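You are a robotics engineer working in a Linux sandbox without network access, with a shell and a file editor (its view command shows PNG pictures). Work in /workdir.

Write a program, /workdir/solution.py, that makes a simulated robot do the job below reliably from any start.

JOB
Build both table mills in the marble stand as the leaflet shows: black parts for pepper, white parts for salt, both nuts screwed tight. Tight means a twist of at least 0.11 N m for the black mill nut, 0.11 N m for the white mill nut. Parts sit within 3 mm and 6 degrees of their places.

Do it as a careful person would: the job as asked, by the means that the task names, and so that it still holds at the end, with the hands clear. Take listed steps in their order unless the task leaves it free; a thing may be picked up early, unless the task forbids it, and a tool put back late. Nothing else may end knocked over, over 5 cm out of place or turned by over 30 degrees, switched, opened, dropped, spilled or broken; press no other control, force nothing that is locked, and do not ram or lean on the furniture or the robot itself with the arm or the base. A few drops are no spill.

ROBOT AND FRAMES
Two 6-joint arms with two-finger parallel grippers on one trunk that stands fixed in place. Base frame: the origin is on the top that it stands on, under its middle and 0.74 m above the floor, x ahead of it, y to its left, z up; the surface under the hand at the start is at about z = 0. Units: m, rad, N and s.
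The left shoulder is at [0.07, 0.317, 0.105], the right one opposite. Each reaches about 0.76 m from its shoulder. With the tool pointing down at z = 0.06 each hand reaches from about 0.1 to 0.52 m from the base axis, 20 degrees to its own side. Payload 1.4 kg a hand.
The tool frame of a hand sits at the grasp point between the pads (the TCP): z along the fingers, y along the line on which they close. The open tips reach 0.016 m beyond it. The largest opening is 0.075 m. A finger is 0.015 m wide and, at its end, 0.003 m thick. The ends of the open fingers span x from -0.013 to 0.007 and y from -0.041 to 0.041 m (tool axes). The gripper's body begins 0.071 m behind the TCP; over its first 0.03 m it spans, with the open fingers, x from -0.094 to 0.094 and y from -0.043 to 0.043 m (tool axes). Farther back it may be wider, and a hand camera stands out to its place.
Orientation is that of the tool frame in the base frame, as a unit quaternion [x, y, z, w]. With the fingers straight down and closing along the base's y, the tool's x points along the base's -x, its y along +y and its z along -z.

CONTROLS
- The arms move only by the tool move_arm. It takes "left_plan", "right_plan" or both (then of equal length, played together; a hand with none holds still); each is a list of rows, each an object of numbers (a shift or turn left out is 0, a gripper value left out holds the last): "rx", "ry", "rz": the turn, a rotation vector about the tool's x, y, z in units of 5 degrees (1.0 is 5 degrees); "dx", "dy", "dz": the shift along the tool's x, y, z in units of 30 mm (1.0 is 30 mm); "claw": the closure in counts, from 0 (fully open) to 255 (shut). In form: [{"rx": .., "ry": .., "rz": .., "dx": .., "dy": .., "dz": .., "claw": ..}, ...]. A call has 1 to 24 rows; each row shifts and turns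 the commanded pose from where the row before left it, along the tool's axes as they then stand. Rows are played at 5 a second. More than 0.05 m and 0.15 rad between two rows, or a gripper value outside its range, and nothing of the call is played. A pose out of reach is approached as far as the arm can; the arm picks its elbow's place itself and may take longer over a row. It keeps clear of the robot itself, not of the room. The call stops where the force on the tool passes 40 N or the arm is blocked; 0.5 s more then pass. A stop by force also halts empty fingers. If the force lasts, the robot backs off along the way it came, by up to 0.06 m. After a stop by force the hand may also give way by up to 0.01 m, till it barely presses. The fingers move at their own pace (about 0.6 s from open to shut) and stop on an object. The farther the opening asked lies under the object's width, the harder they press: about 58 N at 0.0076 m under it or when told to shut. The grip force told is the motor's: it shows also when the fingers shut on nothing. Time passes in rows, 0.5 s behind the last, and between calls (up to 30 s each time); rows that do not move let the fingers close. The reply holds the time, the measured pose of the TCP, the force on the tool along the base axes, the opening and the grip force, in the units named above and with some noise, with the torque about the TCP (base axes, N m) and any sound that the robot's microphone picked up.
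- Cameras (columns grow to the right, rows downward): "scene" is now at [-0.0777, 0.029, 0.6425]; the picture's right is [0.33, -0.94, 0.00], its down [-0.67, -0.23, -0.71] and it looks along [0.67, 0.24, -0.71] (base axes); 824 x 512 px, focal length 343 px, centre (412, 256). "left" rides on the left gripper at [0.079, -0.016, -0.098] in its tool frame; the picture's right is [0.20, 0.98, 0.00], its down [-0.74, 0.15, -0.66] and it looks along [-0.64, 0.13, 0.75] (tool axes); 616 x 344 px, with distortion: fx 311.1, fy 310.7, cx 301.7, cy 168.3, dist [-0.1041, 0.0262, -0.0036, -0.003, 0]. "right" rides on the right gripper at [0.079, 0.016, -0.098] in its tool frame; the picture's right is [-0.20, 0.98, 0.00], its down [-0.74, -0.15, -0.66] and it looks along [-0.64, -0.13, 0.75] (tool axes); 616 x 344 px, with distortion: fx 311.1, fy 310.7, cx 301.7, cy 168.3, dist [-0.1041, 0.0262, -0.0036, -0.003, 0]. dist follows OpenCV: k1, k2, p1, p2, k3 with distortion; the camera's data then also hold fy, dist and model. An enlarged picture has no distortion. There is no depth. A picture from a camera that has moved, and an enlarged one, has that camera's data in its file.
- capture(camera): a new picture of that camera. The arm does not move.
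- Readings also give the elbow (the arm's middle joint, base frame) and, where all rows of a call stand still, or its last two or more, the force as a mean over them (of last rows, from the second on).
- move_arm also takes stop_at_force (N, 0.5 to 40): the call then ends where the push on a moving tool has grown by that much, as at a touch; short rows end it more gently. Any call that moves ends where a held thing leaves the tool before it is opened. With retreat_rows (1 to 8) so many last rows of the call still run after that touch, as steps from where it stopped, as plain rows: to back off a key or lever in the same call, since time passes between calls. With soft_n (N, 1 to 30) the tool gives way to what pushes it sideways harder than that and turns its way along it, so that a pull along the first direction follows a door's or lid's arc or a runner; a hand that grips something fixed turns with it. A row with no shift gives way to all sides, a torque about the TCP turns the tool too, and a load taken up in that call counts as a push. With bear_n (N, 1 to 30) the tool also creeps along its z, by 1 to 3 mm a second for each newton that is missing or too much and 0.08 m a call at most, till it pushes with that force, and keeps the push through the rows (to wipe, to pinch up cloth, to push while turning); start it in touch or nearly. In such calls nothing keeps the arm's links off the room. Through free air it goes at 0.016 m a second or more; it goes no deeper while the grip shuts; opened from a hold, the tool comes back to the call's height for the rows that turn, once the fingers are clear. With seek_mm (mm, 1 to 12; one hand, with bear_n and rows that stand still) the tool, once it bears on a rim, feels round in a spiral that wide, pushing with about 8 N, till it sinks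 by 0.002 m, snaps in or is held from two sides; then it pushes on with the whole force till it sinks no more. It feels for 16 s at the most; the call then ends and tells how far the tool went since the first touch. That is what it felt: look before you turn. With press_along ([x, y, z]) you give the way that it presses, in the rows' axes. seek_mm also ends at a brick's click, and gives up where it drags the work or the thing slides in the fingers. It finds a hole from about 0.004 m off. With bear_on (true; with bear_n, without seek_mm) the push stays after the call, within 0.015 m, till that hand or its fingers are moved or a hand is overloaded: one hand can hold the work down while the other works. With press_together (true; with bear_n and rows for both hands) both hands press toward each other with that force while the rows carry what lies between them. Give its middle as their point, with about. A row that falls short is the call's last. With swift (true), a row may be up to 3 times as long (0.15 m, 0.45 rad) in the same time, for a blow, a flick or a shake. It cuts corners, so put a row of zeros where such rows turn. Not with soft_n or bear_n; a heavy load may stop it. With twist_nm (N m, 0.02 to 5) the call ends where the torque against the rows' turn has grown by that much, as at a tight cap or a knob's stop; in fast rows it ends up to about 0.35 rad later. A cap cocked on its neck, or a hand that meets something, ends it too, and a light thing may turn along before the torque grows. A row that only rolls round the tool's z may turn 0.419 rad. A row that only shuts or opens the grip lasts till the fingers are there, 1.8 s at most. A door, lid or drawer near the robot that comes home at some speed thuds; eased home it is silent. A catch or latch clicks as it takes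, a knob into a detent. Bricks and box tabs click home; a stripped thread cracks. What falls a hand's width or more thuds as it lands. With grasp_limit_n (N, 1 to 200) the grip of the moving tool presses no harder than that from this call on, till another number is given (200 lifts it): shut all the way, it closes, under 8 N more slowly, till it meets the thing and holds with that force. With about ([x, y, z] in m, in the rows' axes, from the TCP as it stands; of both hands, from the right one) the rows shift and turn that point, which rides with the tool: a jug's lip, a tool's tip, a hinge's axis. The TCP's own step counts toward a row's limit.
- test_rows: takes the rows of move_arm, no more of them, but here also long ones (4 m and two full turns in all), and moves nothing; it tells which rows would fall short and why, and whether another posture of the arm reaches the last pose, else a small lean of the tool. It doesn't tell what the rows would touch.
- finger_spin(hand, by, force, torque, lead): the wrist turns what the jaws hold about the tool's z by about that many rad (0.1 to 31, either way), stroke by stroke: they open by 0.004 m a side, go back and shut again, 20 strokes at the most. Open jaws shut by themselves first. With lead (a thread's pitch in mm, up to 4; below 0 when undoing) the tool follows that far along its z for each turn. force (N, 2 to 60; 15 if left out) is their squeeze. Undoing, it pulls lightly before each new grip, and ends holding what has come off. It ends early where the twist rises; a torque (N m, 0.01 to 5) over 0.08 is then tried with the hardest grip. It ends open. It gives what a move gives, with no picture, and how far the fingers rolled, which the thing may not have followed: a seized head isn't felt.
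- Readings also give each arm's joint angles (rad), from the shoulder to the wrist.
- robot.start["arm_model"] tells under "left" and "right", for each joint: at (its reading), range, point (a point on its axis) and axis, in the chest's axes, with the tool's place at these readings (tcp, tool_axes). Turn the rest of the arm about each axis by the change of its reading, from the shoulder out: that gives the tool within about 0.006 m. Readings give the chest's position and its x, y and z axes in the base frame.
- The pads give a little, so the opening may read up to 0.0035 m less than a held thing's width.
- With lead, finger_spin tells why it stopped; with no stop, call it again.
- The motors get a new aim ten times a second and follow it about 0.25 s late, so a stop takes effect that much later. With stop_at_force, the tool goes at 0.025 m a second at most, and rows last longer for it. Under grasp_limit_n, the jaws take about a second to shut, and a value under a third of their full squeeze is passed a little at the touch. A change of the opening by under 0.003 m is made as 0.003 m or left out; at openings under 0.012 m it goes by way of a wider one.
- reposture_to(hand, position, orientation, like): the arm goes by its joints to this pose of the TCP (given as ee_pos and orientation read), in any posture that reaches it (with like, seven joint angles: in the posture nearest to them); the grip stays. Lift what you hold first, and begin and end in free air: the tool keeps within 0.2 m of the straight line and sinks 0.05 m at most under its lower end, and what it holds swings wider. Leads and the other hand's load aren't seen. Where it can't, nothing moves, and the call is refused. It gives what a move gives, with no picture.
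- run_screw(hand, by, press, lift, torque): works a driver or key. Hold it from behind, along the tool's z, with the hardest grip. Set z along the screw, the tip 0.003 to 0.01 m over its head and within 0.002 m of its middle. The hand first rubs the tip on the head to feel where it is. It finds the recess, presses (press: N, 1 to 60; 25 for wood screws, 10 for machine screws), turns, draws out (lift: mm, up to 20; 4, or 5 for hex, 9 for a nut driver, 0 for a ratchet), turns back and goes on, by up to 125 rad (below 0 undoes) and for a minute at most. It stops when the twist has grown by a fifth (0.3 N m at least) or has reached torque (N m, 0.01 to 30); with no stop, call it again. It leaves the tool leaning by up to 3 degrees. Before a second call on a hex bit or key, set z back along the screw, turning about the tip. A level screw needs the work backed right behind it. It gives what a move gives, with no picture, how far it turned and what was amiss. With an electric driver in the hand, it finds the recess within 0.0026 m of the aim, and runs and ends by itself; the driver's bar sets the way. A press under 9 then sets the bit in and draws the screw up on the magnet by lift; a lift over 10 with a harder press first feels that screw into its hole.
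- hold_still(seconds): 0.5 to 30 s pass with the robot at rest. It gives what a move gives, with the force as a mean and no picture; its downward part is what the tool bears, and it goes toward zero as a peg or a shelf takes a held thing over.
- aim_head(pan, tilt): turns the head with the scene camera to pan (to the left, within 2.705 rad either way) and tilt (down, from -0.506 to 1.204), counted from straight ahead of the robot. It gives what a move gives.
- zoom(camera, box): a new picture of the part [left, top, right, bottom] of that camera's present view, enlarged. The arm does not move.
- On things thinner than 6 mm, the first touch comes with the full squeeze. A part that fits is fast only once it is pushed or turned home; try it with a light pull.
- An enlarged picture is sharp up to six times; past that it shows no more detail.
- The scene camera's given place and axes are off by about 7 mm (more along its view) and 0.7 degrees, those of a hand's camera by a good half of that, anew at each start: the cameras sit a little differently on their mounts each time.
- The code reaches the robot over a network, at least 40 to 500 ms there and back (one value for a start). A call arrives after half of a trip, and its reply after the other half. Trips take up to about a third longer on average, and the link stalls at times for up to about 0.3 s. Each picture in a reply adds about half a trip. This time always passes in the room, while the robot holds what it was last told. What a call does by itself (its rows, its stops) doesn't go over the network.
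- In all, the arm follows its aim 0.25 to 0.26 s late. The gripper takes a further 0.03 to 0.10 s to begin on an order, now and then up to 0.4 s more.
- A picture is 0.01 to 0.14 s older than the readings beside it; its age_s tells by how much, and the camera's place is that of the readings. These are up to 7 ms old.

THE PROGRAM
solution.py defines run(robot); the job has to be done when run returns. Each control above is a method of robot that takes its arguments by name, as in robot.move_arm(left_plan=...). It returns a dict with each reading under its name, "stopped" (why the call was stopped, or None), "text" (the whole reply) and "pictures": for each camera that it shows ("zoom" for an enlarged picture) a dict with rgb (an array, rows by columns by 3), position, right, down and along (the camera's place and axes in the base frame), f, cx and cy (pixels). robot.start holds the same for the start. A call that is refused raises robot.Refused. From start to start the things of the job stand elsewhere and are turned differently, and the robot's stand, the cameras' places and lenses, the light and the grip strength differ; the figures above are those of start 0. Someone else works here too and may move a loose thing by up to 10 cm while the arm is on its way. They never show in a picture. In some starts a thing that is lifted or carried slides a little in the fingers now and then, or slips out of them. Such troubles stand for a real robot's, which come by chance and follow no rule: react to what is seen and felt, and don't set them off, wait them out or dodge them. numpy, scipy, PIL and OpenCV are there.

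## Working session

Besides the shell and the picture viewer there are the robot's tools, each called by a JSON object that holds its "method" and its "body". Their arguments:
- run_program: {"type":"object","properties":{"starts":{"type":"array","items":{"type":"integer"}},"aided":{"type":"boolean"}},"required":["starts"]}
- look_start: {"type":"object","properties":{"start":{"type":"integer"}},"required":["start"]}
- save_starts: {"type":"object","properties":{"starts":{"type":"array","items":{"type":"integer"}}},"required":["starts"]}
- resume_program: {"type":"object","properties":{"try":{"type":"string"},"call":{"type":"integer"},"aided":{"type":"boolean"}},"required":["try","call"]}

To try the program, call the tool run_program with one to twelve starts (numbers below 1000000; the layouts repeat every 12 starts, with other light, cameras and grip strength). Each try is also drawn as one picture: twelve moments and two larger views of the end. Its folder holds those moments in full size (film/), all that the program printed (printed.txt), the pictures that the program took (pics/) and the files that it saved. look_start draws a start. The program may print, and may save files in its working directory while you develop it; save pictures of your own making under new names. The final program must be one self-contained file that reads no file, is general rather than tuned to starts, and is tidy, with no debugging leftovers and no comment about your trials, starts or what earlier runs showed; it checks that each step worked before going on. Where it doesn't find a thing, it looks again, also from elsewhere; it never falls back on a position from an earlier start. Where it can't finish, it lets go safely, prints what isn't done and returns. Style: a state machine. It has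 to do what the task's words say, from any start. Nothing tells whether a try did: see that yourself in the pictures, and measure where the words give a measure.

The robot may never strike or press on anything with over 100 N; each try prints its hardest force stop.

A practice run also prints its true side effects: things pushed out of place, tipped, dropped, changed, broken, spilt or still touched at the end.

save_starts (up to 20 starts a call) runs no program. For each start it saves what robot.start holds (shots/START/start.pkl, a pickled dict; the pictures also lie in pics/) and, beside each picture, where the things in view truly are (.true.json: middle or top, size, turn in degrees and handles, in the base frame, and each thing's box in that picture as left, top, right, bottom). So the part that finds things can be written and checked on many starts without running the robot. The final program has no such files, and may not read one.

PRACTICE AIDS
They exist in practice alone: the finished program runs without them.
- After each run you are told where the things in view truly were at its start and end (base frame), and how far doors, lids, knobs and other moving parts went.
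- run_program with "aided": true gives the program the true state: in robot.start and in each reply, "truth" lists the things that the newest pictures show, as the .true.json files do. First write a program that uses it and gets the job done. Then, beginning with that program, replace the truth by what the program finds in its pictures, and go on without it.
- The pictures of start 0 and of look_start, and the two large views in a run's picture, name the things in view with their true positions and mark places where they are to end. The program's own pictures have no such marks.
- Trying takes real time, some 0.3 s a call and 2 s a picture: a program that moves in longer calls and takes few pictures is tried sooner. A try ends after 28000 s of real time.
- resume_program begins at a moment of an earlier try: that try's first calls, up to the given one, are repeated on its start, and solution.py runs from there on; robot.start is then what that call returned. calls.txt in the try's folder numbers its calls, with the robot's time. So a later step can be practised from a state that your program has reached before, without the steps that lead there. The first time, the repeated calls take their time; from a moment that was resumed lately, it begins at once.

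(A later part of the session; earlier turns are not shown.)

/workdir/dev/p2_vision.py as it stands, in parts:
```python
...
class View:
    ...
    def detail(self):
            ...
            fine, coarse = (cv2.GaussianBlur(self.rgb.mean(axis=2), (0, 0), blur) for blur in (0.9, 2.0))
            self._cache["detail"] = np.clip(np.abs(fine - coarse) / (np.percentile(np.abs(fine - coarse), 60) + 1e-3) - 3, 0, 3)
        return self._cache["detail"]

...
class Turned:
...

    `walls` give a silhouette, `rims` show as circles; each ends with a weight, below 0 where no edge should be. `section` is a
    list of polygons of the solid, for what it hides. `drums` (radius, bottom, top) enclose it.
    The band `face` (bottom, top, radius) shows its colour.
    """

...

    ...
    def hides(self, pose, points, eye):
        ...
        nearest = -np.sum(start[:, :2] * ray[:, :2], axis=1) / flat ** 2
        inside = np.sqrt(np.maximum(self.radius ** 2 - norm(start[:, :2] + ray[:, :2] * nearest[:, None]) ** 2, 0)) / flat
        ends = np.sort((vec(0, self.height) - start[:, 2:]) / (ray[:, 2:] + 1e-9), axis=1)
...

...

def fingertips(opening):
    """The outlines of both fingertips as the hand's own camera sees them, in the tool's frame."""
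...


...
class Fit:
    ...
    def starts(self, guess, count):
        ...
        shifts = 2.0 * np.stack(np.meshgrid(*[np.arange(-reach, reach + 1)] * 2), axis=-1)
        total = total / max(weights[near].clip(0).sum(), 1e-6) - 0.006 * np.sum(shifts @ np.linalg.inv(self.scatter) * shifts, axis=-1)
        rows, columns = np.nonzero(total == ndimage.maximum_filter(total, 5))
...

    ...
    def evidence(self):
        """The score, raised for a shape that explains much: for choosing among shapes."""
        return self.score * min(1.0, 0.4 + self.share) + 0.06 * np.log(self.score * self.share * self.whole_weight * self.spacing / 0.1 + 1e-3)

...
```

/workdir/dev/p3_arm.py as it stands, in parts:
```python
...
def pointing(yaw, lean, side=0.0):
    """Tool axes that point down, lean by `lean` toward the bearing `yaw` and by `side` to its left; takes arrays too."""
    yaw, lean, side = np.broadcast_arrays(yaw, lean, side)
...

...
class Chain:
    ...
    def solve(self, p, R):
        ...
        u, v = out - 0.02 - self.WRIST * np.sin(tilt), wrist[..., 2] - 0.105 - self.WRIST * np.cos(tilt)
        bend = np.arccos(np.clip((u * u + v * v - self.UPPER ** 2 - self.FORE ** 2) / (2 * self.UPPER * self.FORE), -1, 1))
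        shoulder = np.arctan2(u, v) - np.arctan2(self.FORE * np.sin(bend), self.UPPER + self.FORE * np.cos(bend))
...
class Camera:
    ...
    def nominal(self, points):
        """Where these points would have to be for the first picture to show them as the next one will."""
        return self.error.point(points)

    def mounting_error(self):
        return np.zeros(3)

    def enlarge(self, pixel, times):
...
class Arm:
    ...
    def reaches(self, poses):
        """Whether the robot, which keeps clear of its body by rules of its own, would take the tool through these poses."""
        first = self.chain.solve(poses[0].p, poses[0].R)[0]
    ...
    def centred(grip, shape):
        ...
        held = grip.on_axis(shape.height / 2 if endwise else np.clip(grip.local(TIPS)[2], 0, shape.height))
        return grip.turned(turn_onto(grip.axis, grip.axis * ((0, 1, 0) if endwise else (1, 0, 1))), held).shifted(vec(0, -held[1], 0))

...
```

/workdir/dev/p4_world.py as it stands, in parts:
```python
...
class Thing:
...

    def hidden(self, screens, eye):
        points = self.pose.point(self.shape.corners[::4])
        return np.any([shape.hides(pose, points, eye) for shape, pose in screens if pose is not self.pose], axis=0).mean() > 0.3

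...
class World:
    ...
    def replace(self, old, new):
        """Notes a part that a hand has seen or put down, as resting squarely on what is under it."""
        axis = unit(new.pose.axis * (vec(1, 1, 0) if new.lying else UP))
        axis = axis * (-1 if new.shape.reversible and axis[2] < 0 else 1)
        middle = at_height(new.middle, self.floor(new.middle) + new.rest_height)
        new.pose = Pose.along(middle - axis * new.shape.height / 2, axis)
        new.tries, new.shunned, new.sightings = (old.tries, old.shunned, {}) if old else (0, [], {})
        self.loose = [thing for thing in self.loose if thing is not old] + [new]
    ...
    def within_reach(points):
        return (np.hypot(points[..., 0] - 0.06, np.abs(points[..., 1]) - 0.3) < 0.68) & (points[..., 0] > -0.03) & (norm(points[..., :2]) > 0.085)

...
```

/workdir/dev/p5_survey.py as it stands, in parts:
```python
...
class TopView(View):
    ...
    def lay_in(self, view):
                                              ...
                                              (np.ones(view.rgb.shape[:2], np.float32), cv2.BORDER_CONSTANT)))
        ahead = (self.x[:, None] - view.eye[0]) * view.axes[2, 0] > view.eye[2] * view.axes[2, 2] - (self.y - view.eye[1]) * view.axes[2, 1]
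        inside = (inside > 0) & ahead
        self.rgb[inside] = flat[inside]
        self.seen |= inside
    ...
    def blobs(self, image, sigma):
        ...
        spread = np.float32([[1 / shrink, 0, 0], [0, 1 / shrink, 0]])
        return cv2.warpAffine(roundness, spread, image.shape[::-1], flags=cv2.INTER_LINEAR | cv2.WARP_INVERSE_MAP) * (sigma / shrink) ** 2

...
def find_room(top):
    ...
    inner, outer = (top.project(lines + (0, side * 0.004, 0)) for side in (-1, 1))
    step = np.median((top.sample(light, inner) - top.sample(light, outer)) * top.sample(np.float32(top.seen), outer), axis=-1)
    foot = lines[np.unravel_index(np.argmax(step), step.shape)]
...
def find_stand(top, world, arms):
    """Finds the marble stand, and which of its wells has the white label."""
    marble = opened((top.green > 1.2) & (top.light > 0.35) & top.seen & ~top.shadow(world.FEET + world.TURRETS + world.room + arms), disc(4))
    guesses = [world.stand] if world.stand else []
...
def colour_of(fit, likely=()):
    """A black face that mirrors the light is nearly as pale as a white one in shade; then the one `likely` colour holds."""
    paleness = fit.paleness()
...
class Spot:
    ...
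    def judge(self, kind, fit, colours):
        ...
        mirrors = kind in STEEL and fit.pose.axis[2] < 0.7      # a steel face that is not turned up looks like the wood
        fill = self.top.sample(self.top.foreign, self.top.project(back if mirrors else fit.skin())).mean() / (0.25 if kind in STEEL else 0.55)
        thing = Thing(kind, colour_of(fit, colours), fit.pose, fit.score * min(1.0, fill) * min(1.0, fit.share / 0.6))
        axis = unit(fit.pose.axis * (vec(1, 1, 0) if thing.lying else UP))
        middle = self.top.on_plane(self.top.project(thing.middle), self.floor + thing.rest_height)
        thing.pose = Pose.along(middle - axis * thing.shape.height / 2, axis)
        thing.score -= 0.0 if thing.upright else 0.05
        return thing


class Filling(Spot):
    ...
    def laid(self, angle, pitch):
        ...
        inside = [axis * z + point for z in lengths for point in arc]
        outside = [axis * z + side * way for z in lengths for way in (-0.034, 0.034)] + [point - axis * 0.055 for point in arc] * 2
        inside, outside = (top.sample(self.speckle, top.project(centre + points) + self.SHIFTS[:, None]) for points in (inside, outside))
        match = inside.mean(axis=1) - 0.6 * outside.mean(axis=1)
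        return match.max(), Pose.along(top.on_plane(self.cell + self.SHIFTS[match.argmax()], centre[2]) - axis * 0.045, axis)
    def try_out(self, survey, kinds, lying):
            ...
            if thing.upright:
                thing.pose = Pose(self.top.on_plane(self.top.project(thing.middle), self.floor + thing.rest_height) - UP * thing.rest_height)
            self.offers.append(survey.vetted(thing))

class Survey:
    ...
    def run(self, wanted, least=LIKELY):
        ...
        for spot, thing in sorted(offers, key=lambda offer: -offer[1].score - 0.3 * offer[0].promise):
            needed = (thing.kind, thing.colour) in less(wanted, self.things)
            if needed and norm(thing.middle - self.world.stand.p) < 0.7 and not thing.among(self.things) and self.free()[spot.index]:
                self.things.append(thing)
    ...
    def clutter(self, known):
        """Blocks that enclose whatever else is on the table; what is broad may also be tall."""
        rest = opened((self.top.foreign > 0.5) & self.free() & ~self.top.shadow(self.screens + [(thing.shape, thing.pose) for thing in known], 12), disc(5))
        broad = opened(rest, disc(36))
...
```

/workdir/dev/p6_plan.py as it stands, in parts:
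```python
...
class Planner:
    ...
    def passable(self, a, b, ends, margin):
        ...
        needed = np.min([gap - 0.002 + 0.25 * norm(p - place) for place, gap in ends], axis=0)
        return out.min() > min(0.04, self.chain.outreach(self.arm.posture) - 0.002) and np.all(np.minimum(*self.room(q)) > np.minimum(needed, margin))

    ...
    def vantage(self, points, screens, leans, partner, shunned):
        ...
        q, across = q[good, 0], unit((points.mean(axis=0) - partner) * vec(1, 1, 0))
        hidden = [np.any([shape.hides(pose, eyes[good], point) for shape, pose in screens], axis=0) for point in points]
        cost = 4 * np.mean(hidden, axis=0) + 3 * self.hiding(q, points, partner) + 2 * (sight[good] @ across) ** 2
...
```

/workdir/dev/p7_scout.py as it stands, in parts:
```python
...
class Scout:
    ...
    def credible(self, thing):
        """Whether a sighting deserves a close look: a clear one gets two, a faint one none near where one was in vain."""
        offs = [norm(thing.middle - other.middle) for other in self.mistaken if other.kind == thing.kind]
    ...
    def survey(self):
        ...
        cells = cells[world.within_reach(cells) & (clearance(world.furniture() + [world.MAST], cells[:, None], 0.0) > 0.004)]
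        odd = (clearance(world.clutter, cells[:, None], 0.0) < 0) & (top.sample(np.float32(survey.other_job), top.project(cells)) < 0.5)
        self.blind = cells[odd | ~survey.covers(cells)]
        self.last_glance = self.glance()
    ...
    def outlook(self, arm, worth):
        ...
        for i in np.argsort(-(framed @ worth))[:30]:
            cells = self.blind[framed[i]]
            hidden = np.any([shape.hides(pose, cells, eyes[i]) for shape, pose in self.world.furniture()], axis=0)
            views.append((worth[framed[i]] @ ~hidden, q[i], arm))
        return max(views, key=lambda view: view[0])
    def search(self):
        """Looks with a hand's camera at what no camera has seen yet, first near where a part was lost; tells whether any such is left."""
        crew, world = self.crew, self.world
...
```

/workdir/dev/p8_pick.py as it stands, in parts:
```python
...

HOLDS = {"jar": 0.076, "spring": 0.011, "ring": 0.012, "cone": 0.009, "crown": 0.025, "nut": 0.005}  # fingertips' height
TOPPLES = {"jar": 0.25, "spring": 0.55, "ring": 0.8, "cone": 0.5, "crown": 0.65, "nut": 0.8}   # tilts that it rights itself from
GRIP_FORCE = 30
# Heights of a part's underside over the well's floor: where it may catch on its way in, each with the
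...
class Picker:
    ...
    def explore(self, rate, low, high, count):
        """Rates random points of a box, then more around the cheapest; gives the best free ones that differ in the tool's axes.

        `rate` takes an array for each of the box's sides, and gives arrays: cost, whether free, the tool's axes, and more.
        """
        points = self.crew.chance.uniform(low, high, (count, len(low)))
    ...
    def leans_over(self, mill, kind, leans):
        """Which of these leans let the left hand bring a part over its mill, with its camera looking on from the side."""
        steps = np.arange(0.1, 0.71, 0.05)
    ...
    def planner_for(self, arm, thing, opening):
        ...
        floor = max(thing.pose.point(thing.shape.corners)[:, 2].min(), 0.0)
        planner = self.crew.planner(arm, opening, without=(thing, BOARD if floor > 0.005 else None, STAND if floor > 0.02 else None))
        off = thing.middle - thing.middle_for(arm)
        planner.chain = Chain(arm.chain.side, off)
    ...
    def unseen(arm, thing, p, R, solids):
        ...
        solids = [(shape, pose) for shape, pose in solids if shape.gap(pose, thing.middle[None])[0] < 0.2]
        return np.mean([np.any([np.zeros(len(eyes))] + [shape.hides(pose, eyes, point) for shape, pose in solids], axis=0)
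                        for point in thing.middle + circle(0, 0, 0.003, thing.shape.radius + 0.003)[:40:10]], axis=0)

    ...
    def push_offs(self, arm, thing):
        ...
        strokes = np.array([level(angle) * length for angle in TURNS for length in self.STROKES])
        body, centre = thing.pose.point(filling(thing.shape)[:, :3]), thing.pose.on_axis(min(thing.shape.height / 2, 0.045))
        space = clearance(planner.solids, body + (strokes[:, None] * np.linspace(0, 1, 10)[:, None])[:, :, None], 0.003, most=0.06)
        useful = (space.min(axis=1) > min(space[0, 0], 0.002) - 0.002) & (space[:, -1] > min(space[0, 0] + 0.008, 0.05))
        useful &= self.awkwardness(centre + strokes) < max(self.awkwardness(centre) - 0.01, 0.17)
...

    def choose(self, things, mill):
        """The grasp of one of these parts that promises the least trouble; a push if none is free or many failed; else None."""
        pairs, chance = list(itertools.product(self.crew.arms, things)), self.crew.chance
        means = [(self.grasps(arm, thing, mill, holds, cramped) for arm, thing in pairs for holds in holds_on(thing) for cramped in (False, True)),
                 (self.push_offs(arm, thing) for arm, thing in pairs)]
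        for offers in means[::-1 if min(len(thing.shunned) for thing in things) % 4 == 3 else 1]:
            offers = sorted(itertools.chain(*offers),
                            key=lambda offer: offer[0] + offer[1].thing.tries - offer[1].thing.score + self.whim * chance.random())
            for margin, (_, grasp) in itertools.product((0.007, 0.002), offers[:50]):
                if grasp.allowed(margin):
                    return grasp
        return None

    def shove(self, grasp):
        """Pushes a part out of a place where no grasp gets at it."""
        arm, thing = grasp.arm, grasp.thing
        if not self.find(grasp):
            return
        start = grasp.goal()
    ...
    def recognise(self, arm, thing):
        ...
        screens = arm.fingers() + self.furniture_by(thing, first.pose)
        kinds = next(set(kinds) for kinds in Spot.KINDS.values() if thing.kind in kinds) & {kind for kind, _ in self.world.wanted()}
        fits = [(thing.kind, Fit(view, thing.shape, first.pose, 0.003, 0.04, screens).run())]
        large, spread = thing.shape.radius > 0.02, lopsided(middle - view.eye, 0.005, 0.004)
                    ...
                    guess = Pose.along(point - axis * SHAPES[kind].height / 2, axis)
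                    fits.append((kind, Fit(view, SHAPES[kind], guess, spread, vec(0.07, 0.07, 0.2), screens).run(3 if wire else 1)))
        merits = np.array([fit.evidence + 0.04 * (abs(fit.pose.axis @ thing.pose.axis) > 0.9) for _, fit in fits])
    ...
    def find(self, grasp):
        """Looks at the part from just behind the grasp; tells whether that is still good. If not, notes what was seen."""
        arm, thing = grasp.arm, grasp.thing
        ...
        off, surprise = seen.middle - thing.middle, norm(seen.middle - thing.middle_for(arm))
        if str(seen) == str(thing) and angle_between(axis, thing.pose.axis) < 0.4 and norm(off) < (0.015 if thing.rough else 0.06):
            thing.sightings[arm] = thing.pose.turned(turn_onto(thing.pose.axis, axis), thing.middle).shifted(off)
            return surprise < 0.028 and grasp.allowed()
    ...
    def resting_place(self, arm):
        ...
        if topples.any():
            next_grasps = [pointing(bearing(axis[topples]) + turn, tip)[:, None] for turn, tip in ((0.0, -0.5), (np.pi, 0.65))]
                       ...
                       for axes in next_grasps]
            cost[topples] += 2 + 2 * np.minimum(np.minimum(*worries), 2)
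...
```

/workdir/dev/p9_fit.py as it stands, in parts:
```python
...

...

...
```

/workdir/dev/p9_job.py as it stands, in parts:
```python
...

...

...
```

```bash
cd /workdir/dev; mkdir -p bak10; cp p[0-9]_*.py bak10/; cat > /tmp/e.py <<'E'
from ed import *
V,A,Wd,S,P,Sc,K,F,J='p2_vision.py p3_arm.py p4_world.py p5_survey.py p6_plan.py p7_scout.py p8_pick.py p9_fit.py p9_job.py'.split()
sub(V,'''            self._cache["detail"] = np.clip(np.abs(fine - coarse) / (np.percentile(np.abs(fine - coarse), 60) + 1e-3) - 3, 0, 3)''',
'''            detail = np.abs(fine - coarse)
            self._cache["detail"] = np.clip(detail / (np.percentile(detail, 60) + 1e-3) - 3, 0, 3)''')
sub(V,'''    `walls` give a silhouette, `rims` show as circles; each ends with a weight, below 0 where no edge should be. `section` is a
    list of polygons of the solid, for what it hides. `drums` (radius, bottom, top) enclose it.
''','''    `walls` give a silhouette, `rims` show as circles; each ends with a weight, below 0 where no edge should be.
    `section` is a list of polygons of the solid, for what it hides. `drums` (radius, bottom, top) enclose it.
''')
sub(V,'''        inside = np.sqrt(np.maximum(self.radius ** 2 - norm(start[:, :2] + ray[:, :2] * nearest[:, None]) ** 2, 0)) / flat''',
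'''        off_axis = norm(start[:, :2] + ray[:, :2] * nearest[:, None])
        inside = np.sqrt(np.maximum(self.radius ** 2 - off_axis ** 2, 0)) / flat''')
sub(V,'''        return self.score * min(1.0, 0.4 + self.share) + 0.06 * np.log(self.score * self.share * self.whole_weight * self.spacing / 0.1 + 1e-3)''',
'''        explained = self.score * self.share * self.whole_weight * self.spacing
        return self.score * min(1.0, 0.4 + self.share) + 0.06 * np.log(explained / 0.1 + 1e-3)''')
sub(V,'''        total = total / max(weights[near].clip(0).sum(), 1e-6) - 0.006 * np.sum(shifts @ np.linalg.inv(self.scatter) * shifts, axis=-1)''',
'''        unlikely = np.sum(shifts @ np.linalg.inv(self.scatter) * shifts, axis=-1)
        total = total / max(weights[near].clip(0).sum(), 1e-6) - 0.006 * unlikely''')
sub(V,'''        return self



def rough_fit''','''        return self


def rough_fit''')
sub(A,'''"""Tool axes that point down, lean by `lean` toward the bearing `yaw` and by `side` to its left; takes arrays too."""''','''"""Tool axes that point down, lean by `lean` toward the bearing `yaw` and by `side` to its left; also for arrays."""''')
sub(A,'''        bend = np.arccos(np.clip((u * u + v * v - self.UPPER ** 2 - self.FORE ** 2) / (2 * self.UPPER * self.FORE), -1, 1))''',
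'''        cosine = (u * u + v * v - self.UPPER ** 2 - self.FORE ** 2) / (2 * self.UPPER * self.FORE)
        bend = np.arccos(np.clip(cosine, -1, 1))''')
sub(A,'''"""Whether the robot, which keeps clear of its body by rules of its own, would take the tool through these poses."""''','''"""Whether the robot, which keeps clear of its body by its own rules, would go through these poses."""''')
sub(A,'''        short = re.search(r"short: row ([\\d, ]+)", self.link.call("test_rows", **{f"{self.name}_plan": self.rows(lead + poses)})["text"])''',
'''        reply = self.link.call("test_rows", **{f"{self.name}_plan": self.rows(lead + poses)})
        short = re.search(r"short: row ([\\d, ]+)", reply["text"])''')
sub(A,'''        return grip.turned(turn_onto(grip.axis, grip.axis * ((0, 1, 0) if endwise else (1, 0, 1))), held).shifted(vec(0, -held[1], 0))''',
'''        squared = grip.axis * ((0, 1, 0) if endwise else (1, 0, 1))
        return grip.turned(turn_onto(grip.axis, squared), held).shifted(vec(0, -held[1], 0))''')
sub(Wd,'''        return (np.hypot(points[..., 0] - 0.06, np.abs(points[..., 1]) - 0.3) < 0.68) & (points[..., 0] > -0.03) & (norm(points[..., :2]) > 0.085)''',
'''        x, y = points[..., 0], points[..., 1]
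        return (np.hypot(x - 0.06, np.abs(y) - 0.3) < 0.68) & (x > -0.03) & (np.hypot(x, y) > 0.085)''')
sub(S,'''        ahead = (self.x[:, None] - view.eye[0]) * view.axes[2, 0] > view.eye[2] * view.axes[2, 2] - (self.y - view.eye[1]) * view.axes[2, 1]
        inside = (inside > 0) & ahead
''','''        along = view.axes[2]
        inside = (inside > 0) & (self.x[:, None] * along[0] > view.eye @ along - self.y * along[1])
''')
sub(S,'''    step = np.median((top.sample(light, inner) - top.sample(light, outer)) * top.sample(np.float32(top.seen), outer), axis=-1)''',
'''    seen = top.sample(np.float32(top.seen), outer)
    step = np.median((top.sample(light, inner) - top.sample(light, outer)) * seen, axis=-1)''')
sub(S,'''"""A black face that mirrors the light is nearly as pale as a white one in shade; then the one `likely` colour holds."""''','''"""A black face in glare is nearly as pale as a white one in shade; then the one `likely` colour holds."""''')
sub(S,'''        fill = self.top.sample(self.top.foreign, self.top.project(back if mirrors else fit.skin())).mean() / (0.25 if kind in STEEL else 0.55)
''','''        fill = self.top.sample(self.top.foreign, self.top.project(back if mirrors else fit.skin())).mean()
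        fill /= 0.25 if kind in STEEL else 0.55
''')
sub(S,'''    marble = opened((top.green > 1.2) & (top.light > 0.35) & top.seen & ~top.shadow(world.FEET + world.TURRETS + world.room + arms), disc(4))''',
'''    in_view = top.seen & ~top.shadow(world.FEET + world.TURRETS + world.room + arms)
    marble = opened((top.green > 1.2) & (top.light > 0.35) & in_view, disc(4))''')
sub(S,'''        return cv2.warpAffine(roundness, spread, image.shape[::-1], flags=cv2.INTER_LINEAR | cv2.WARP_INVERSE_MAP) * (sigma / shrink) ** 2''',
'''        roundness = cv2.warpAffine(roundness, spread, image.shape[::-1], flags=cv2.INTER_LINEAR | cv2.WARP_INVERSE_MAP)
        return roundness * (sigma / shrink) ** 2''')
sub(S,'''        outside = [axis * z + side * way for z in lengths for way in (-0.034, 0.034)] + [point - axis * 0.055 for point in arc] * 2
''','''        outside = [axis * z + side * way for z in lengths for way in (-0.034, 0.034)]
        outside += [point - axis * 0.055 for point in arc] * 2
''')
sub(S,'''                thing.pose = Pose(self.top.on_plane(self.top.project(thing.middle), self.floor + thing.rest_height) - UP * thing.rest_height)
''','''                self.set_down(thing)
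''')
sub(S,'''        axis = unit(fit.pose.axis * (vec(1, 1, 0) if thing.lying else UP))
        middle = self.top.on_plane(self.top.project(thing.middle), self.floor + thing.rest_height)
        thing.pose = Pose.along(middle - axis * thing.shape.height / 2, axis)
        thing.score -= 0.0 if thing.upright else 0.05
        return thing
''','''        self.set_down(thing)
        thing.score -= 0.0 if thing.upright else 0.05
        return thing

    def set_down(self, thing):
        """Moves a part along the line of sight till it rests squarely on the floor."""
        thing.rest_at(self.top.on_plane(self.top.project(thing.middle), self.floor + thing.rest_height))
''')
sub(Wd,'''    def hidden(self, screens, eye):''','''    def rest_at(self, middle):
        """Squares its pose to standing or lying, with its middle here."""
        axis = unit(self.pose.axis * (vec(1, 1, 0) if self.lying else UP))
        axis = axis * (-1 if self.shape.reversible and axis[2] < 0 else 1)
        self.pose = Pose.along(middle - axis * self.shape.height / 2, axis)

    def hidden(self, screens, eye):''')
sub(Wd,'''        axis = unit(new.pose.axis * (vec(1, 1, 0) if new.lying else UP))
        axis = axis * (-1 if new.shape.reversible and axis[2] < 0 else 1)
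        middle = at_height(new.middle, self.floor(new.middle) + new.rest_height)
        new.pose = Pose.along(middle - axis * new.shape.height / 2, axis)
''','''        new.rest_at(at_height(new.middle, self.floor(new.middle) + new.rest_height))
''')
sub(S,'''            needed = (thing.kind, thing.colour) in less(wanted, self.things)
            if needed and norm(thing.middle - self.world.stand.p) < 0.7 and not thing.among(self.things) and self.free()[spot.index]:''',
'''            needed = (thing.kind, thing.colour) in less(wanted, self.things) and not thing.among(self.things)
            if needed and norm(thing.middle - self.world.stand.p) < 0.7 and self.free()[spot.index]:''')
sub(S,'''        rest = opened((self.top.foreign > 0.5) & self.free() & ~self.top.shadow(self.screens + [(thing.shape, thing.pose) for thing in known], 12), disc(5))''',
'''        explained = self.top.shadow(self.screens + [(thing.shape, thing.pose) for thing in known], 12)
        rest = opened((self.top.foreign > 0.5) & self.free() & ~explained, disc(5))''')
sub(P,'''        return out.min() > min(0.04, self.chain.outreach(self.arm.posture) - 0.002) and np.all(np.minimum(*self.room(q)) > np.minimum(needed, margin))''',
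'''        steady = out.min() > min(0.04, self.chain.outreach(self.arm.posture) - 0.002)
        return steady and np.all(np.minimum(*self.room(q)) > np.minimum(needed, margin))''')
sub(Sc,'''"""Whether a sighting deserves a close look: a clear one gets two, a faint one none near where one was in vain."""''','''"""Whether a sighting deserves a close look: a clear one gets two, a faint one none near a mistaken one."""''')
sub(Sc,'''"""Looks with a hand's camera at what no camera has seen yet, first near where a part was lost; tells whether any such is left."""''','''"""Looks with a hand's camera at what is unseen so far, first where a part was lost; tells whether it did."""''')
sub(Sc,'''        odd = (clearance(world.clutter, cells[:, None], 0.0) < 0) & (top.sample(np.float32(survey.other_job), top.project(cells)) < 0.5)
''','''        odd = clearance(world.clutter, cells[:, None], 0.0) < 0
        odd &= top.sample(np.float32(survey.other_job), top.project(cells)) < 0.5
''')
between(K,'HOLDS = {','GRIP_FORCE = 30','''# How high over a part's underside the fingertips take it.
HOLDS = {"jar": 0.076, "spring": 0.011, "ring": 0.012, "cone": 0.009, "crown": 0.025, "nut": 0.005}
# The tilts from which a part rights itself.
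TOPPLES = {"jar": 0.25, "spring": 0.55, "ring": 0.8, "cone": 0.5, "crown": 0.65, "nut": 0.8}
''')
sub(K,'''"""Rates random points of a box, then more around the cheapest; gives the best free ones that differ in the tool's axes.

        `rate` takes an array for each of the box's sides, and gives arrays: cost, whether free, the tool's axes, and more.
''','''"""Rates random points of a box, then more around the cheapest; gives the best free ones of unlike tool axes.

        `rate` takes an array for each of the box's sides; it gives arrays: cost, whether free, tool axes, and more.
''')
sub(K,'''"""Which of these leans let the left hand bring a part over its mill, with its camera looking on from the side."""''','''"""Which of these leans leave the left hand enough ways to bring a part over its mill."""''')
sub(K,'''        return np.mean([np.any([np.zeros(len(eyes))] + [shape.hides(pose, eyes, point) for shape, pose in solids], axis=0)
                        for point in thing.middle + circle(0, 0, 0.003, thing.shape.radius + 0.003)[:40:10]], axis=0)''',
'''        points = thing.middle + circle(0, 0, 0.003, thing.shape.radius + 0.003)[:40:10]
        return np.mean([any_hides(solids, eyes, point) for point in points], axis=0)''')
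sub(V,'''def fingertips(opening):''','''def any_hides(solids, points, eye):
    """Which of the points any of these (shape, pose) pairs hides from the eye."""
    return np.any([np.zeros(len(points))] + [shape.hides(pose, points, eye) for shape, pose in solids], axis=0)


def fingertips(opening):''')
sub(Wd,'''        points = self.pose.point(self.shape.corners[::4])
        return np.any([shape.hides(pose, points, eye) for shape, pose in screens if pose is not self.pose], axis=0).mean() > 0.3''',
'''        others = [(shape, pose) for shape, pose in screens if pose is not self.pose]
        return any_hides(others, self.pose.point(self.shape.corners[::4]), eye).mean() > 0.3''')
sub(P,'''        hidden = [np.any([shape.hides(pose, eyes[good], point) for shape, pose in screens], axis=0) for point in points]''','''        hidden = [any_hides(screens, eyes[good], point) for point in points]''')
sub(Sc,'''            cells = self.blind[framed[i]]
            hidden = np.any([shape.hides(pose, cells, eyes[i]) for shape, pose in self.world.furniture()], axis=0)
''','''            hidden = any_hides(self.world.furniture(), self.blind[framed[i]], eyes[i])
''')
sub(K,'''        body, centre = thing.pose.point(filling(thing.shape)[:, :3]), thing.pose.on_axis(min(thing.shape.height / 2, 0.045))
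        space = clearance(planner.solids, body + (strokes[:, None] * np.linspace(0, 1, 10)[:, None])[:, :, None], 0.003, most=0.06)
''','''        body = thing.pose.point(filling(thing.shape)[:, :3])
        centre = thing.pose.on_axis(min(thing.shape.height / 2, 0.045))
        paths = body + (strokes[:, None] * np.linspace(0, 1, 10)[:, None])[:, :, None]
        space = clearance(planner.solids, paths, 0.003, most=0.06)
''')
sub(K,'''        planner = self.crew.planner(arm, opening, without=(thing, BOARD if floor > 0.005 else None, STAND if floor > 0.02 else None))
''','''        under = [slab for slab, least in ((BOARD, 0.005), (STAND, 0.02)) if floor > least]
        planner = self.crew.planner(arm, opening, without=[thing] + under)
''')
between(K,'    def choose(self, things, mill):','    def shove(self, grasp):','''    def choose(self, things, mill):
        """The most promising grasp of one of these parts; a push if none is free or many failed; else None."""
        def rank(offer):
            cost, grasp = offer
            return cost + grasp.thing.tries - grasp.thing.score + self.whim * self.crew.chance.random()

        pairs = list(itertools.product(self.crew.arms, things))
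        grasps = (self.grasps(arm, thing, mill, holds, cramped)
                  for arm, thing in pairs for holds in holds_on(thing) for cramped in (False, True))
        pushes = (self.push_offs(arm, thing) for arm, thing in pairs)
        for offers in (pushes, grasps) if min(len(thing.shunned) for thing in things) % 4 == 3 else (grasps, pushes):
            offers = sorted(itertools.chain(*offers), key=rank)
            for margin, (_, grasp) in itertools.product((0.007, 0.002), offers[:50]):
                if grasp.allowed(margin):
                    return grasp
        return None

''')
sub(K,'''                    fits.append((kind, Fit(view, SHAPES[kind], guess, spread, vec(0.07, 0.07, 0.2), screens).run(3 if wire else 1)))''',
'''                    fit = Fit(view, SHAPES[kind], guess, spread, vec(0.07, 0.07, 0.2), screens)
                    fits.append((kind, fit.run(3 if wire else 1)))''')
sub(K,'''        kinds = next(set(kinds) for kinds in Spot.KINDS.values() if thing.kind in kinds) & {kind for kind, _ in self.world.wanted()}
''','''        alike = next(kinds for kinds in Spot.KINDS.values() if thing.kind in kinds)
        kinds = {kind for kind, _ in self.world.wanted() if kind in alike}
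''')
sub(K,'''"""Looks at the part from just behind the grasp; tells whether that is still good. If not, notes what was seen."""''','''"""Looks at the part from just behind the grasp, notes what it sees and tells whether the grasp still serves."""''')
sub(K,'''        if str(seen) == str(thing) and angle_between(axis, thing.pose.axis) < 0.4 and norm(off) < (0.015 if thing.rough else 0.06):
''','''        same = str(seen) == str(thing) and angle_between(axis, thing.pose.axis) < 0.4
        if same and norm(off) < (0.015 if thing.rough else 0.06):
''')
sub(K,'''            next_grasps = [pointing(bearing(axis[topples]) + turn, tip)[:, None] for turn, tip in ((0.0, -0.5), (np.pi, 0.65))]
            worries = [planner.discomfort(*planner.judge(spots[number[topples], None] - axes @ TIPS + UP * np.c_[[0.02, 0.05]], axes)[1:])
                       for axes in next_grasps]
''','''            tips, worries = spots[number[topples], None] + UP * np.c_[[0.02, 0.05]], []
            for turn, next_lean in ((0.0, -0.5), (np.pi, 0.65)):
                axes = pointing(bearing(axis[topples]) + turn, next_lean)[:, None]
                worries.append(planner.discomfort(*planner.judge(tips - axes @ TIPS, axes)[1:]))
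''')
sub(F,'''"""Fits the mill, in a picture that also holds the part, by guesses of (pose, spread, tilt) until one does well."""''','''"""Fits the mill, in a picture that also holds the part, by guesses (pose, spread, tilt) till one does well."""''')
sub(F,'''"""Guesses for the mill, from a picture of the stand with all that is in it. A camera errs most in where it points."""''','''"""Guesses for the mill, from a picture of the whole stand. A camera errs most in where it points."""''')
sub(F,'''        aimed = well.turned(turn_onto(*(place.on_axis(np.mean(self.span)) - view.eye for place in (well, pose))), view.eye)
''','''        thought, seen = (place.on_axis(np.mean(self.span)) - view.eye for place in (well, pose))
        aimed = well.turned(turn_onto(thought, seen), view.eye)
''')
sub(F,'''"""Where the mill would be, going by the left fingers in the picture of another camera; None if they do not show."""''','''"""Where the mill would be, going by the left fingers in another camera's picture; None if they don't show."""''')
sub(F,'''                sights[camera] = base.pose.inverse() * part.pose, base.pose.local(base.view.eye), min(base.score, part.score)
''','''                eye = base.pose.local(base.view.eye)
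                sights[camera] = base.pose.inverse() * part.pose, eye, min(base.score, part.score)
''')
sub(F,'''            weights[0].append(score ** 2 * ((np.eye(3) - along) / (0.00015 + 0.0005 * distance) ** 2 + along / (0.015 * distance) ** 2))
''','''            blur, depth_blur = 0.00015 + 0.0005 * distance, 0.015 * distance
            weights[0].append(score ** 2 * ((np.eye(3) - along) / blur ** 2 + along / depth_blur ** 2))
''')
sub(F,'''        else:
            cost += 0.8 * unit(R[:, 0] @ self.arm.camera.sight * vec(1, 1, 0))[:, 1] ** 2     # the right camera looks along y
''','''        else:       # the left camera should look across the right one, which looks along y
            cost += 0.8 * unit(R[:, 0] @ self.arm.camera.sight * vec(1, 1, 0))[:, 1] ** 2
''')
sub(F,'''"""Brings the right hand's camera to a new place from which it sees the mill from the side; if need be, the head helps."""''','''"""Brings the right camera to a new place that shows the mill from the side; if need be, the head helps."""''')
sub(F,'''        helpers = [crew.right.camera] * (posture is not None) + [crew.head] * (jar or posture is None or len(gauge.vantages) > 0)
        gauge.cameras, gauge.seen = [self.arm.camera] + helpers, {}
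        if posture is not None:
''','''        gauge.cameras, gauge.seen = [self.arm.camera], {}
        if jar or posture is None or gauge.vantages:
            gauge.cameras.append(crew.head)
        if posture is not None:
            gauge.cameras.insert(1, crew.right.camera)
''')
sub(F,'''"""Opens the left hand; gives a posture over the mill from which it could grip this part at this height of it."""''','''"""Opens the left hand; gives a posture over the mill from which it could grip the part at this height."""''')
sub(F,'''"""Lifts the part, shifts it and pushes it down, by steps from where the arm was told to be; tells whether the force stopped that."""''','''"""Lifts the part, shifts it and pushes it down; tells whether the force stopped that."""''')
sub(F,'''"""Takes the part through its gates and down to where it is let go, the higher the more it has slid up in the fingers."""''','''"""Takes the part through its gates and down to where it is let go; higher if it has slid up in the fingers."""''')
sub(F,'''                return low - 0.007 < place.p[2] < high + 0.003 and norm(place.p[:2]) < 0.004 and angle_between(place.axis, UP) < 0.1
''','''                in_line = norm(place.p[:2]) < 0.004 and angle_between(place.axis, UP) < 0.1
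                return in_line and low - 0.007 < place.p[2] < high + 0.003
''')
sub(F,'''        marks = [part.on_axis(-0.025), part.on_axis(0.028), place.on_axis(GATES[self.kind][0][0] - 0.02)] if close else place.point(self.marks)
''','''        marks = place.point(self.marks)
        if close:
            marks = [part.on_axis(-0.025), part.on_axis(0.028), place.on_axis(GATES[self.kind][0][0] - 0.02)]
''')
sub(F,'''        trusted = hand or jar or not held or len(self.scores) > 1
        for spread, least in [(narrow, 0.36 if held and (jar or shape is SPRING_END) else 0.42)] * bool(trusted) + [(wide, 0.52)] * held:
''','''        searches = [(wide, 0.52)] if held else []
        if hand or jar or not held or len(self.scores) > 1:
            searches.insert(0, (narrow, 0.36 if held and (jar or shape is SPRING_END) else 0.42))
        for spread, least in searches:
''')
sub(F,'''            self.arm.slide(gauge.tool_for(RELEASES[kind] + slid - 0.001, (gauge.spot + aim.best(play)) / 2), step=0.004, stop_at_force=12)
''','''            goal = gauge.tool_for(RELEASES[kind] + slid - 0.001, (gauge.spot + aim.best(play)) / 2)
            self.arm.slide(goal, step=0.004, stop_at_force=12)
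''')
sub(F,'''        stopped = arm.play(arm.rows([arm.pose] * 5 + self.arc(frame, -self.SWING, 0.085)), bear_n=press, press_along=down, twist_nm=twist)
''','''        rows = arm.rows([arm.pose] * 5 + self.arc(frame, -self.SWING, 0.085))
        stopped = arm.play(rows, bear_n=press, press_along=down, twist_nm=twist)
''')
sub(F,'''            arm.play([arm.claw_row(0.0), *arm.rows(arc), arm.claw_row(self.NUT_OPENING), *arm.rows(arc[::-1])], grasp_limit_n=GRIP_FORCE)
''','''            rows = [arm.claw_row(0.0), *arm.rows(arc), arm.claw_row(self.NUT_OPENING), *arm.rows(arc[::-1])]
            arm.play(rows, grasp_limit_n=GRIP_FORCE)
''')
sub(F,'''        points = mill.well + (circle(0, 0, 0.014, 0.03)[:40:5] if jar else [(0.02 * (-1) ** i, 0, z) for i, z in enumerate(heights)])
''','''        shaft = [(0.02 * (-1) ** i, 0, z) for i, z in enumerate(heights)]
        points = mill.well + (circle(0, 0, 0.014, 0.03)[:40:5] if jar else shaft)
''')
sub(J,'''"""Looks whether the part that went into the mill last sits right; after a mishap, two cameras have to say so."""''','''"""Looks whether the mill's newest part sits right; after a mishap, two cameras have to see it."""''')
between(J,'    def inspect(self):','    def free_hand','''    def inspect(self):
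        """A last look from above, with both hands clear."""
        crooked = []
        for mill in self.world.mills:
            view = self.crew.head.look(mill.well + mill.shape.corners, 0.02)
            fit = Fit(view, mill.shape, Pose(mill.well), 0.005, 0.05, screens=[(STAND, self.world.stand)]).run()
            if fit.score < 0.4 or angle_between(fit.pose.axis, UP) > 0.1:
                crooked.append(f"not done: the {mill} does not seem to stand straight in its well")
        print("\\n".join(crooked) or "both mills are built")

''')
E
PYTHONPATH=. python /tmp/e.py && python wrapl.py | cut -c1-125
```

```text
OK   outer, z) for x, z, thickness in piece] for outer in (0, 1)] // for piece in (end, root)]
OK   de * opening / MM / 2, 0), weight) for side in (near, -near) // for line, weight in FINGERS[side][0].lines]
OK   1), (6.15, 15.5, 1), (4.72, 15.8, 0.7), (6.15, -1.7, -0.4), // (6.15, -3.3, -0.4)])
OK   .view.sample(self.view.rgb, self.view.project(points))[:, 2] // for points in (self.skin(), around))
OK   ape, guess.turned(unit(sight) * roll, middle), spread, 0.05, // screens, pivot=height).run(4))
OK   nt(vec(0, 0, -0.005)), 0.045), fingertips(self.arm.opening), // pose, 0.005, 0.005).run(2)
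OK   urn Fit(view, shape, guess, lopsided(across, 0.0008, slide), // lopsided(across, turn, 0.015), screens).run()
OK   self.first_grip.turned(vec(0, turn, 0), TIPS), 0.005, 0.12) // for turn in (-0.75, -0.5, -0.25, 0.25, 0.5, 0.75)]
OK   norm(self.middle - other.middle) < 0.02 + self.shape.radius // for other in things)
OK   .072, 0.072, 9)[:, None] * vec(0, 1, 0), np.full(9, 0.039)), // Pose((0.06, y, 0.041)))
OK   self.seen * np.maximum(np.clip((tint - 0.035) / 0.07, 0, 1), // np.clip((0.58 - self.light) / 0.2, 0, 1))
OK   (cv2.GaussianBlur(np.einsum("ijk,ijk->ij", a, b), (0, 0), 3) // for a, b in ((gx, gx), (gy, gy), (gx, gy)))
OK   corners = [(foot + slope * y + back, y, z) for y in ends // for back, z in ((0, 0), (0.15, 0.265), (0.2, 0.265
OK   label + letters)) / top.shade(fit.pose.point(label + bare))) // for label in LABELS]
OK   d, guess) for kind in self.KINDS[self.size] if kind in kinds // for guess in self.guesses(kind, lying)]
OK   peckle, top.project(centre + points) + self.SHIFTS[:, None]) // for points in (inside, outside))
OK   on_plane(self.cell + self.SHIFTS[match.argmax()], centre[2]) // - axis * 0.045, axis)
OK   lf.top.on_plane(self.cell, self.floor + z) - UP * z), 0.013) // for z in (0.04, 0.065, 0.09)]
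OK   e, pitch) for angle in np.arange(0, 2 * np.pi, np.pi / 36)), // key=lambda pair: -pair[0])
OK   uess, spread, 0.08 if guess.axis[2] < 0.7 else survey.slack, // survey.screens).run(1)
OK   peaks = (roundness == cv2.dilate(roundness, // np.ones((3 * size,) * 2))) & (roundness > (0.05 if
OK   doubtful = [spot // for spot in doubtful + (self.fillings() if "jar" i
OK   offers = [(spot, thing) for spot in doubtful // for thing in spot.offers if thing.score > max(leas
OK   ck, 0) + np.maximum(vec(0.03, 0.012, 0.002) - room[:, None], // 0) @ vec(12, 70, 300)
OK   rn Planner(arm, self.world.solids(without) + [other.body()], // arm.opening if opening is None else opening, self.
OK   kept = [thing // for thing in world.loose if (thing.kind, thing.col
OK   cells = cells[world.within_reach(cells) // & (clearance(world.furniture() + [world.MAST], cel
OK   s - 0.001 - 0.008 * np.abs(np.sin(lean))) / np.cos(lean), 0, // 0.012) * thing.lying
OK   np.abs(wrap(row[:, None] - table_leans(kind, height))).min() // for row, height in zip(wanted, hold)))
OK   ilt > TOPPLES[kind]) + 0.6 * (thing.lying & shape.reversible // & (lean < 0)) + by_shaft
OK   .pi, least, -sway, holds[0]), (np.pi, most, sway, holds[1]), // 2400 if cramped else 400)
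OK   tips = at_height(centre, floor // + 0.006) - way * gap[:, None] + np.cross(UP, way) 
OK   stations = [p - R[..., 2] * back // for back in (0.06, 0.04, 0.02)] + [p + stroke * t 
OK   on_part = clearance([(thing.shape, thing.pose)], // *planner.chain.balls(q[:, :4], planner.carried)).m
OK   = self.explore(rate, (0, -np.pi, -0.65, -0.95, 0.011, -0.4), // (len(strokes), np.pi, 0.65, 0.95, 0.023, 0.4), 400
OK   guess, lopsided(thing.middle - view.eye, doubt / 2, doubt), // 0.07, arm.fingers()).run(4)
OK   l.shifted(-goal.axis * back), step=0.008 if back else 0.004, // stop_at_force=None if back > 0.02 else 12)
OK   lf.neighbours = [(other.shape, Pose(other.well - mill.well)) // for other in crew.world.mills if other.parts and o
OK   stand = Block(place.point(STAND.corners) / MM, // [(place.point(line) / MM, weight) for line, weight
OK   return [(shape, place * pose) // for shape, pose in self.neighbours] + [self.arm.bo
OK   lopsided(sight, 0.008, 0.003), lopsided(sight, 0.05, 0.03)), // (pose, 0.003, 0.02)][::-1 if own else 1]
OK   : (pose.shifted(-self.bias.get(camera, np.zeros(3))), *rest) // for camera, (pose, *rest) in sights.items()}
OK   pose = self.place = self.fuse(sights.values(), expected(), // 0.004 if held else 0.0005 if self.kind == "nut" el
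OK   s = {camera: seen.on_axis(self.key) - pose.on_axis(self.key) // for camera, (seen, *_) in sights.items()}
OK   screens += [(drum(18, 160), Pose(other.well)) // for other in self.world.mills if other.parts and o
OK   ight, aim + 0.3 * miss * (norm(miss) < 0.0025)), step=0.006, // stop_at_force=self.SAFE)
OK   return [self.arm.pose.turned(frame.axis * turn, frame.p) // for turn in np.linspace(0, angle, int(abs(angle) /
OK   berth = self.fitter.berth(self.mill, thing.kind, // arm.grip) if arm is self.crew.left and thing.tries
OK   ((mill for mill in self.world.mills if mill.well is not None // and norm((tips - mill.well)[:2]) < 0.03), None)
OK   print(f"not done: the {mill} lacks its {lacking}" if lacking // else f"not done: the nut of the {mill} is not tigh
```

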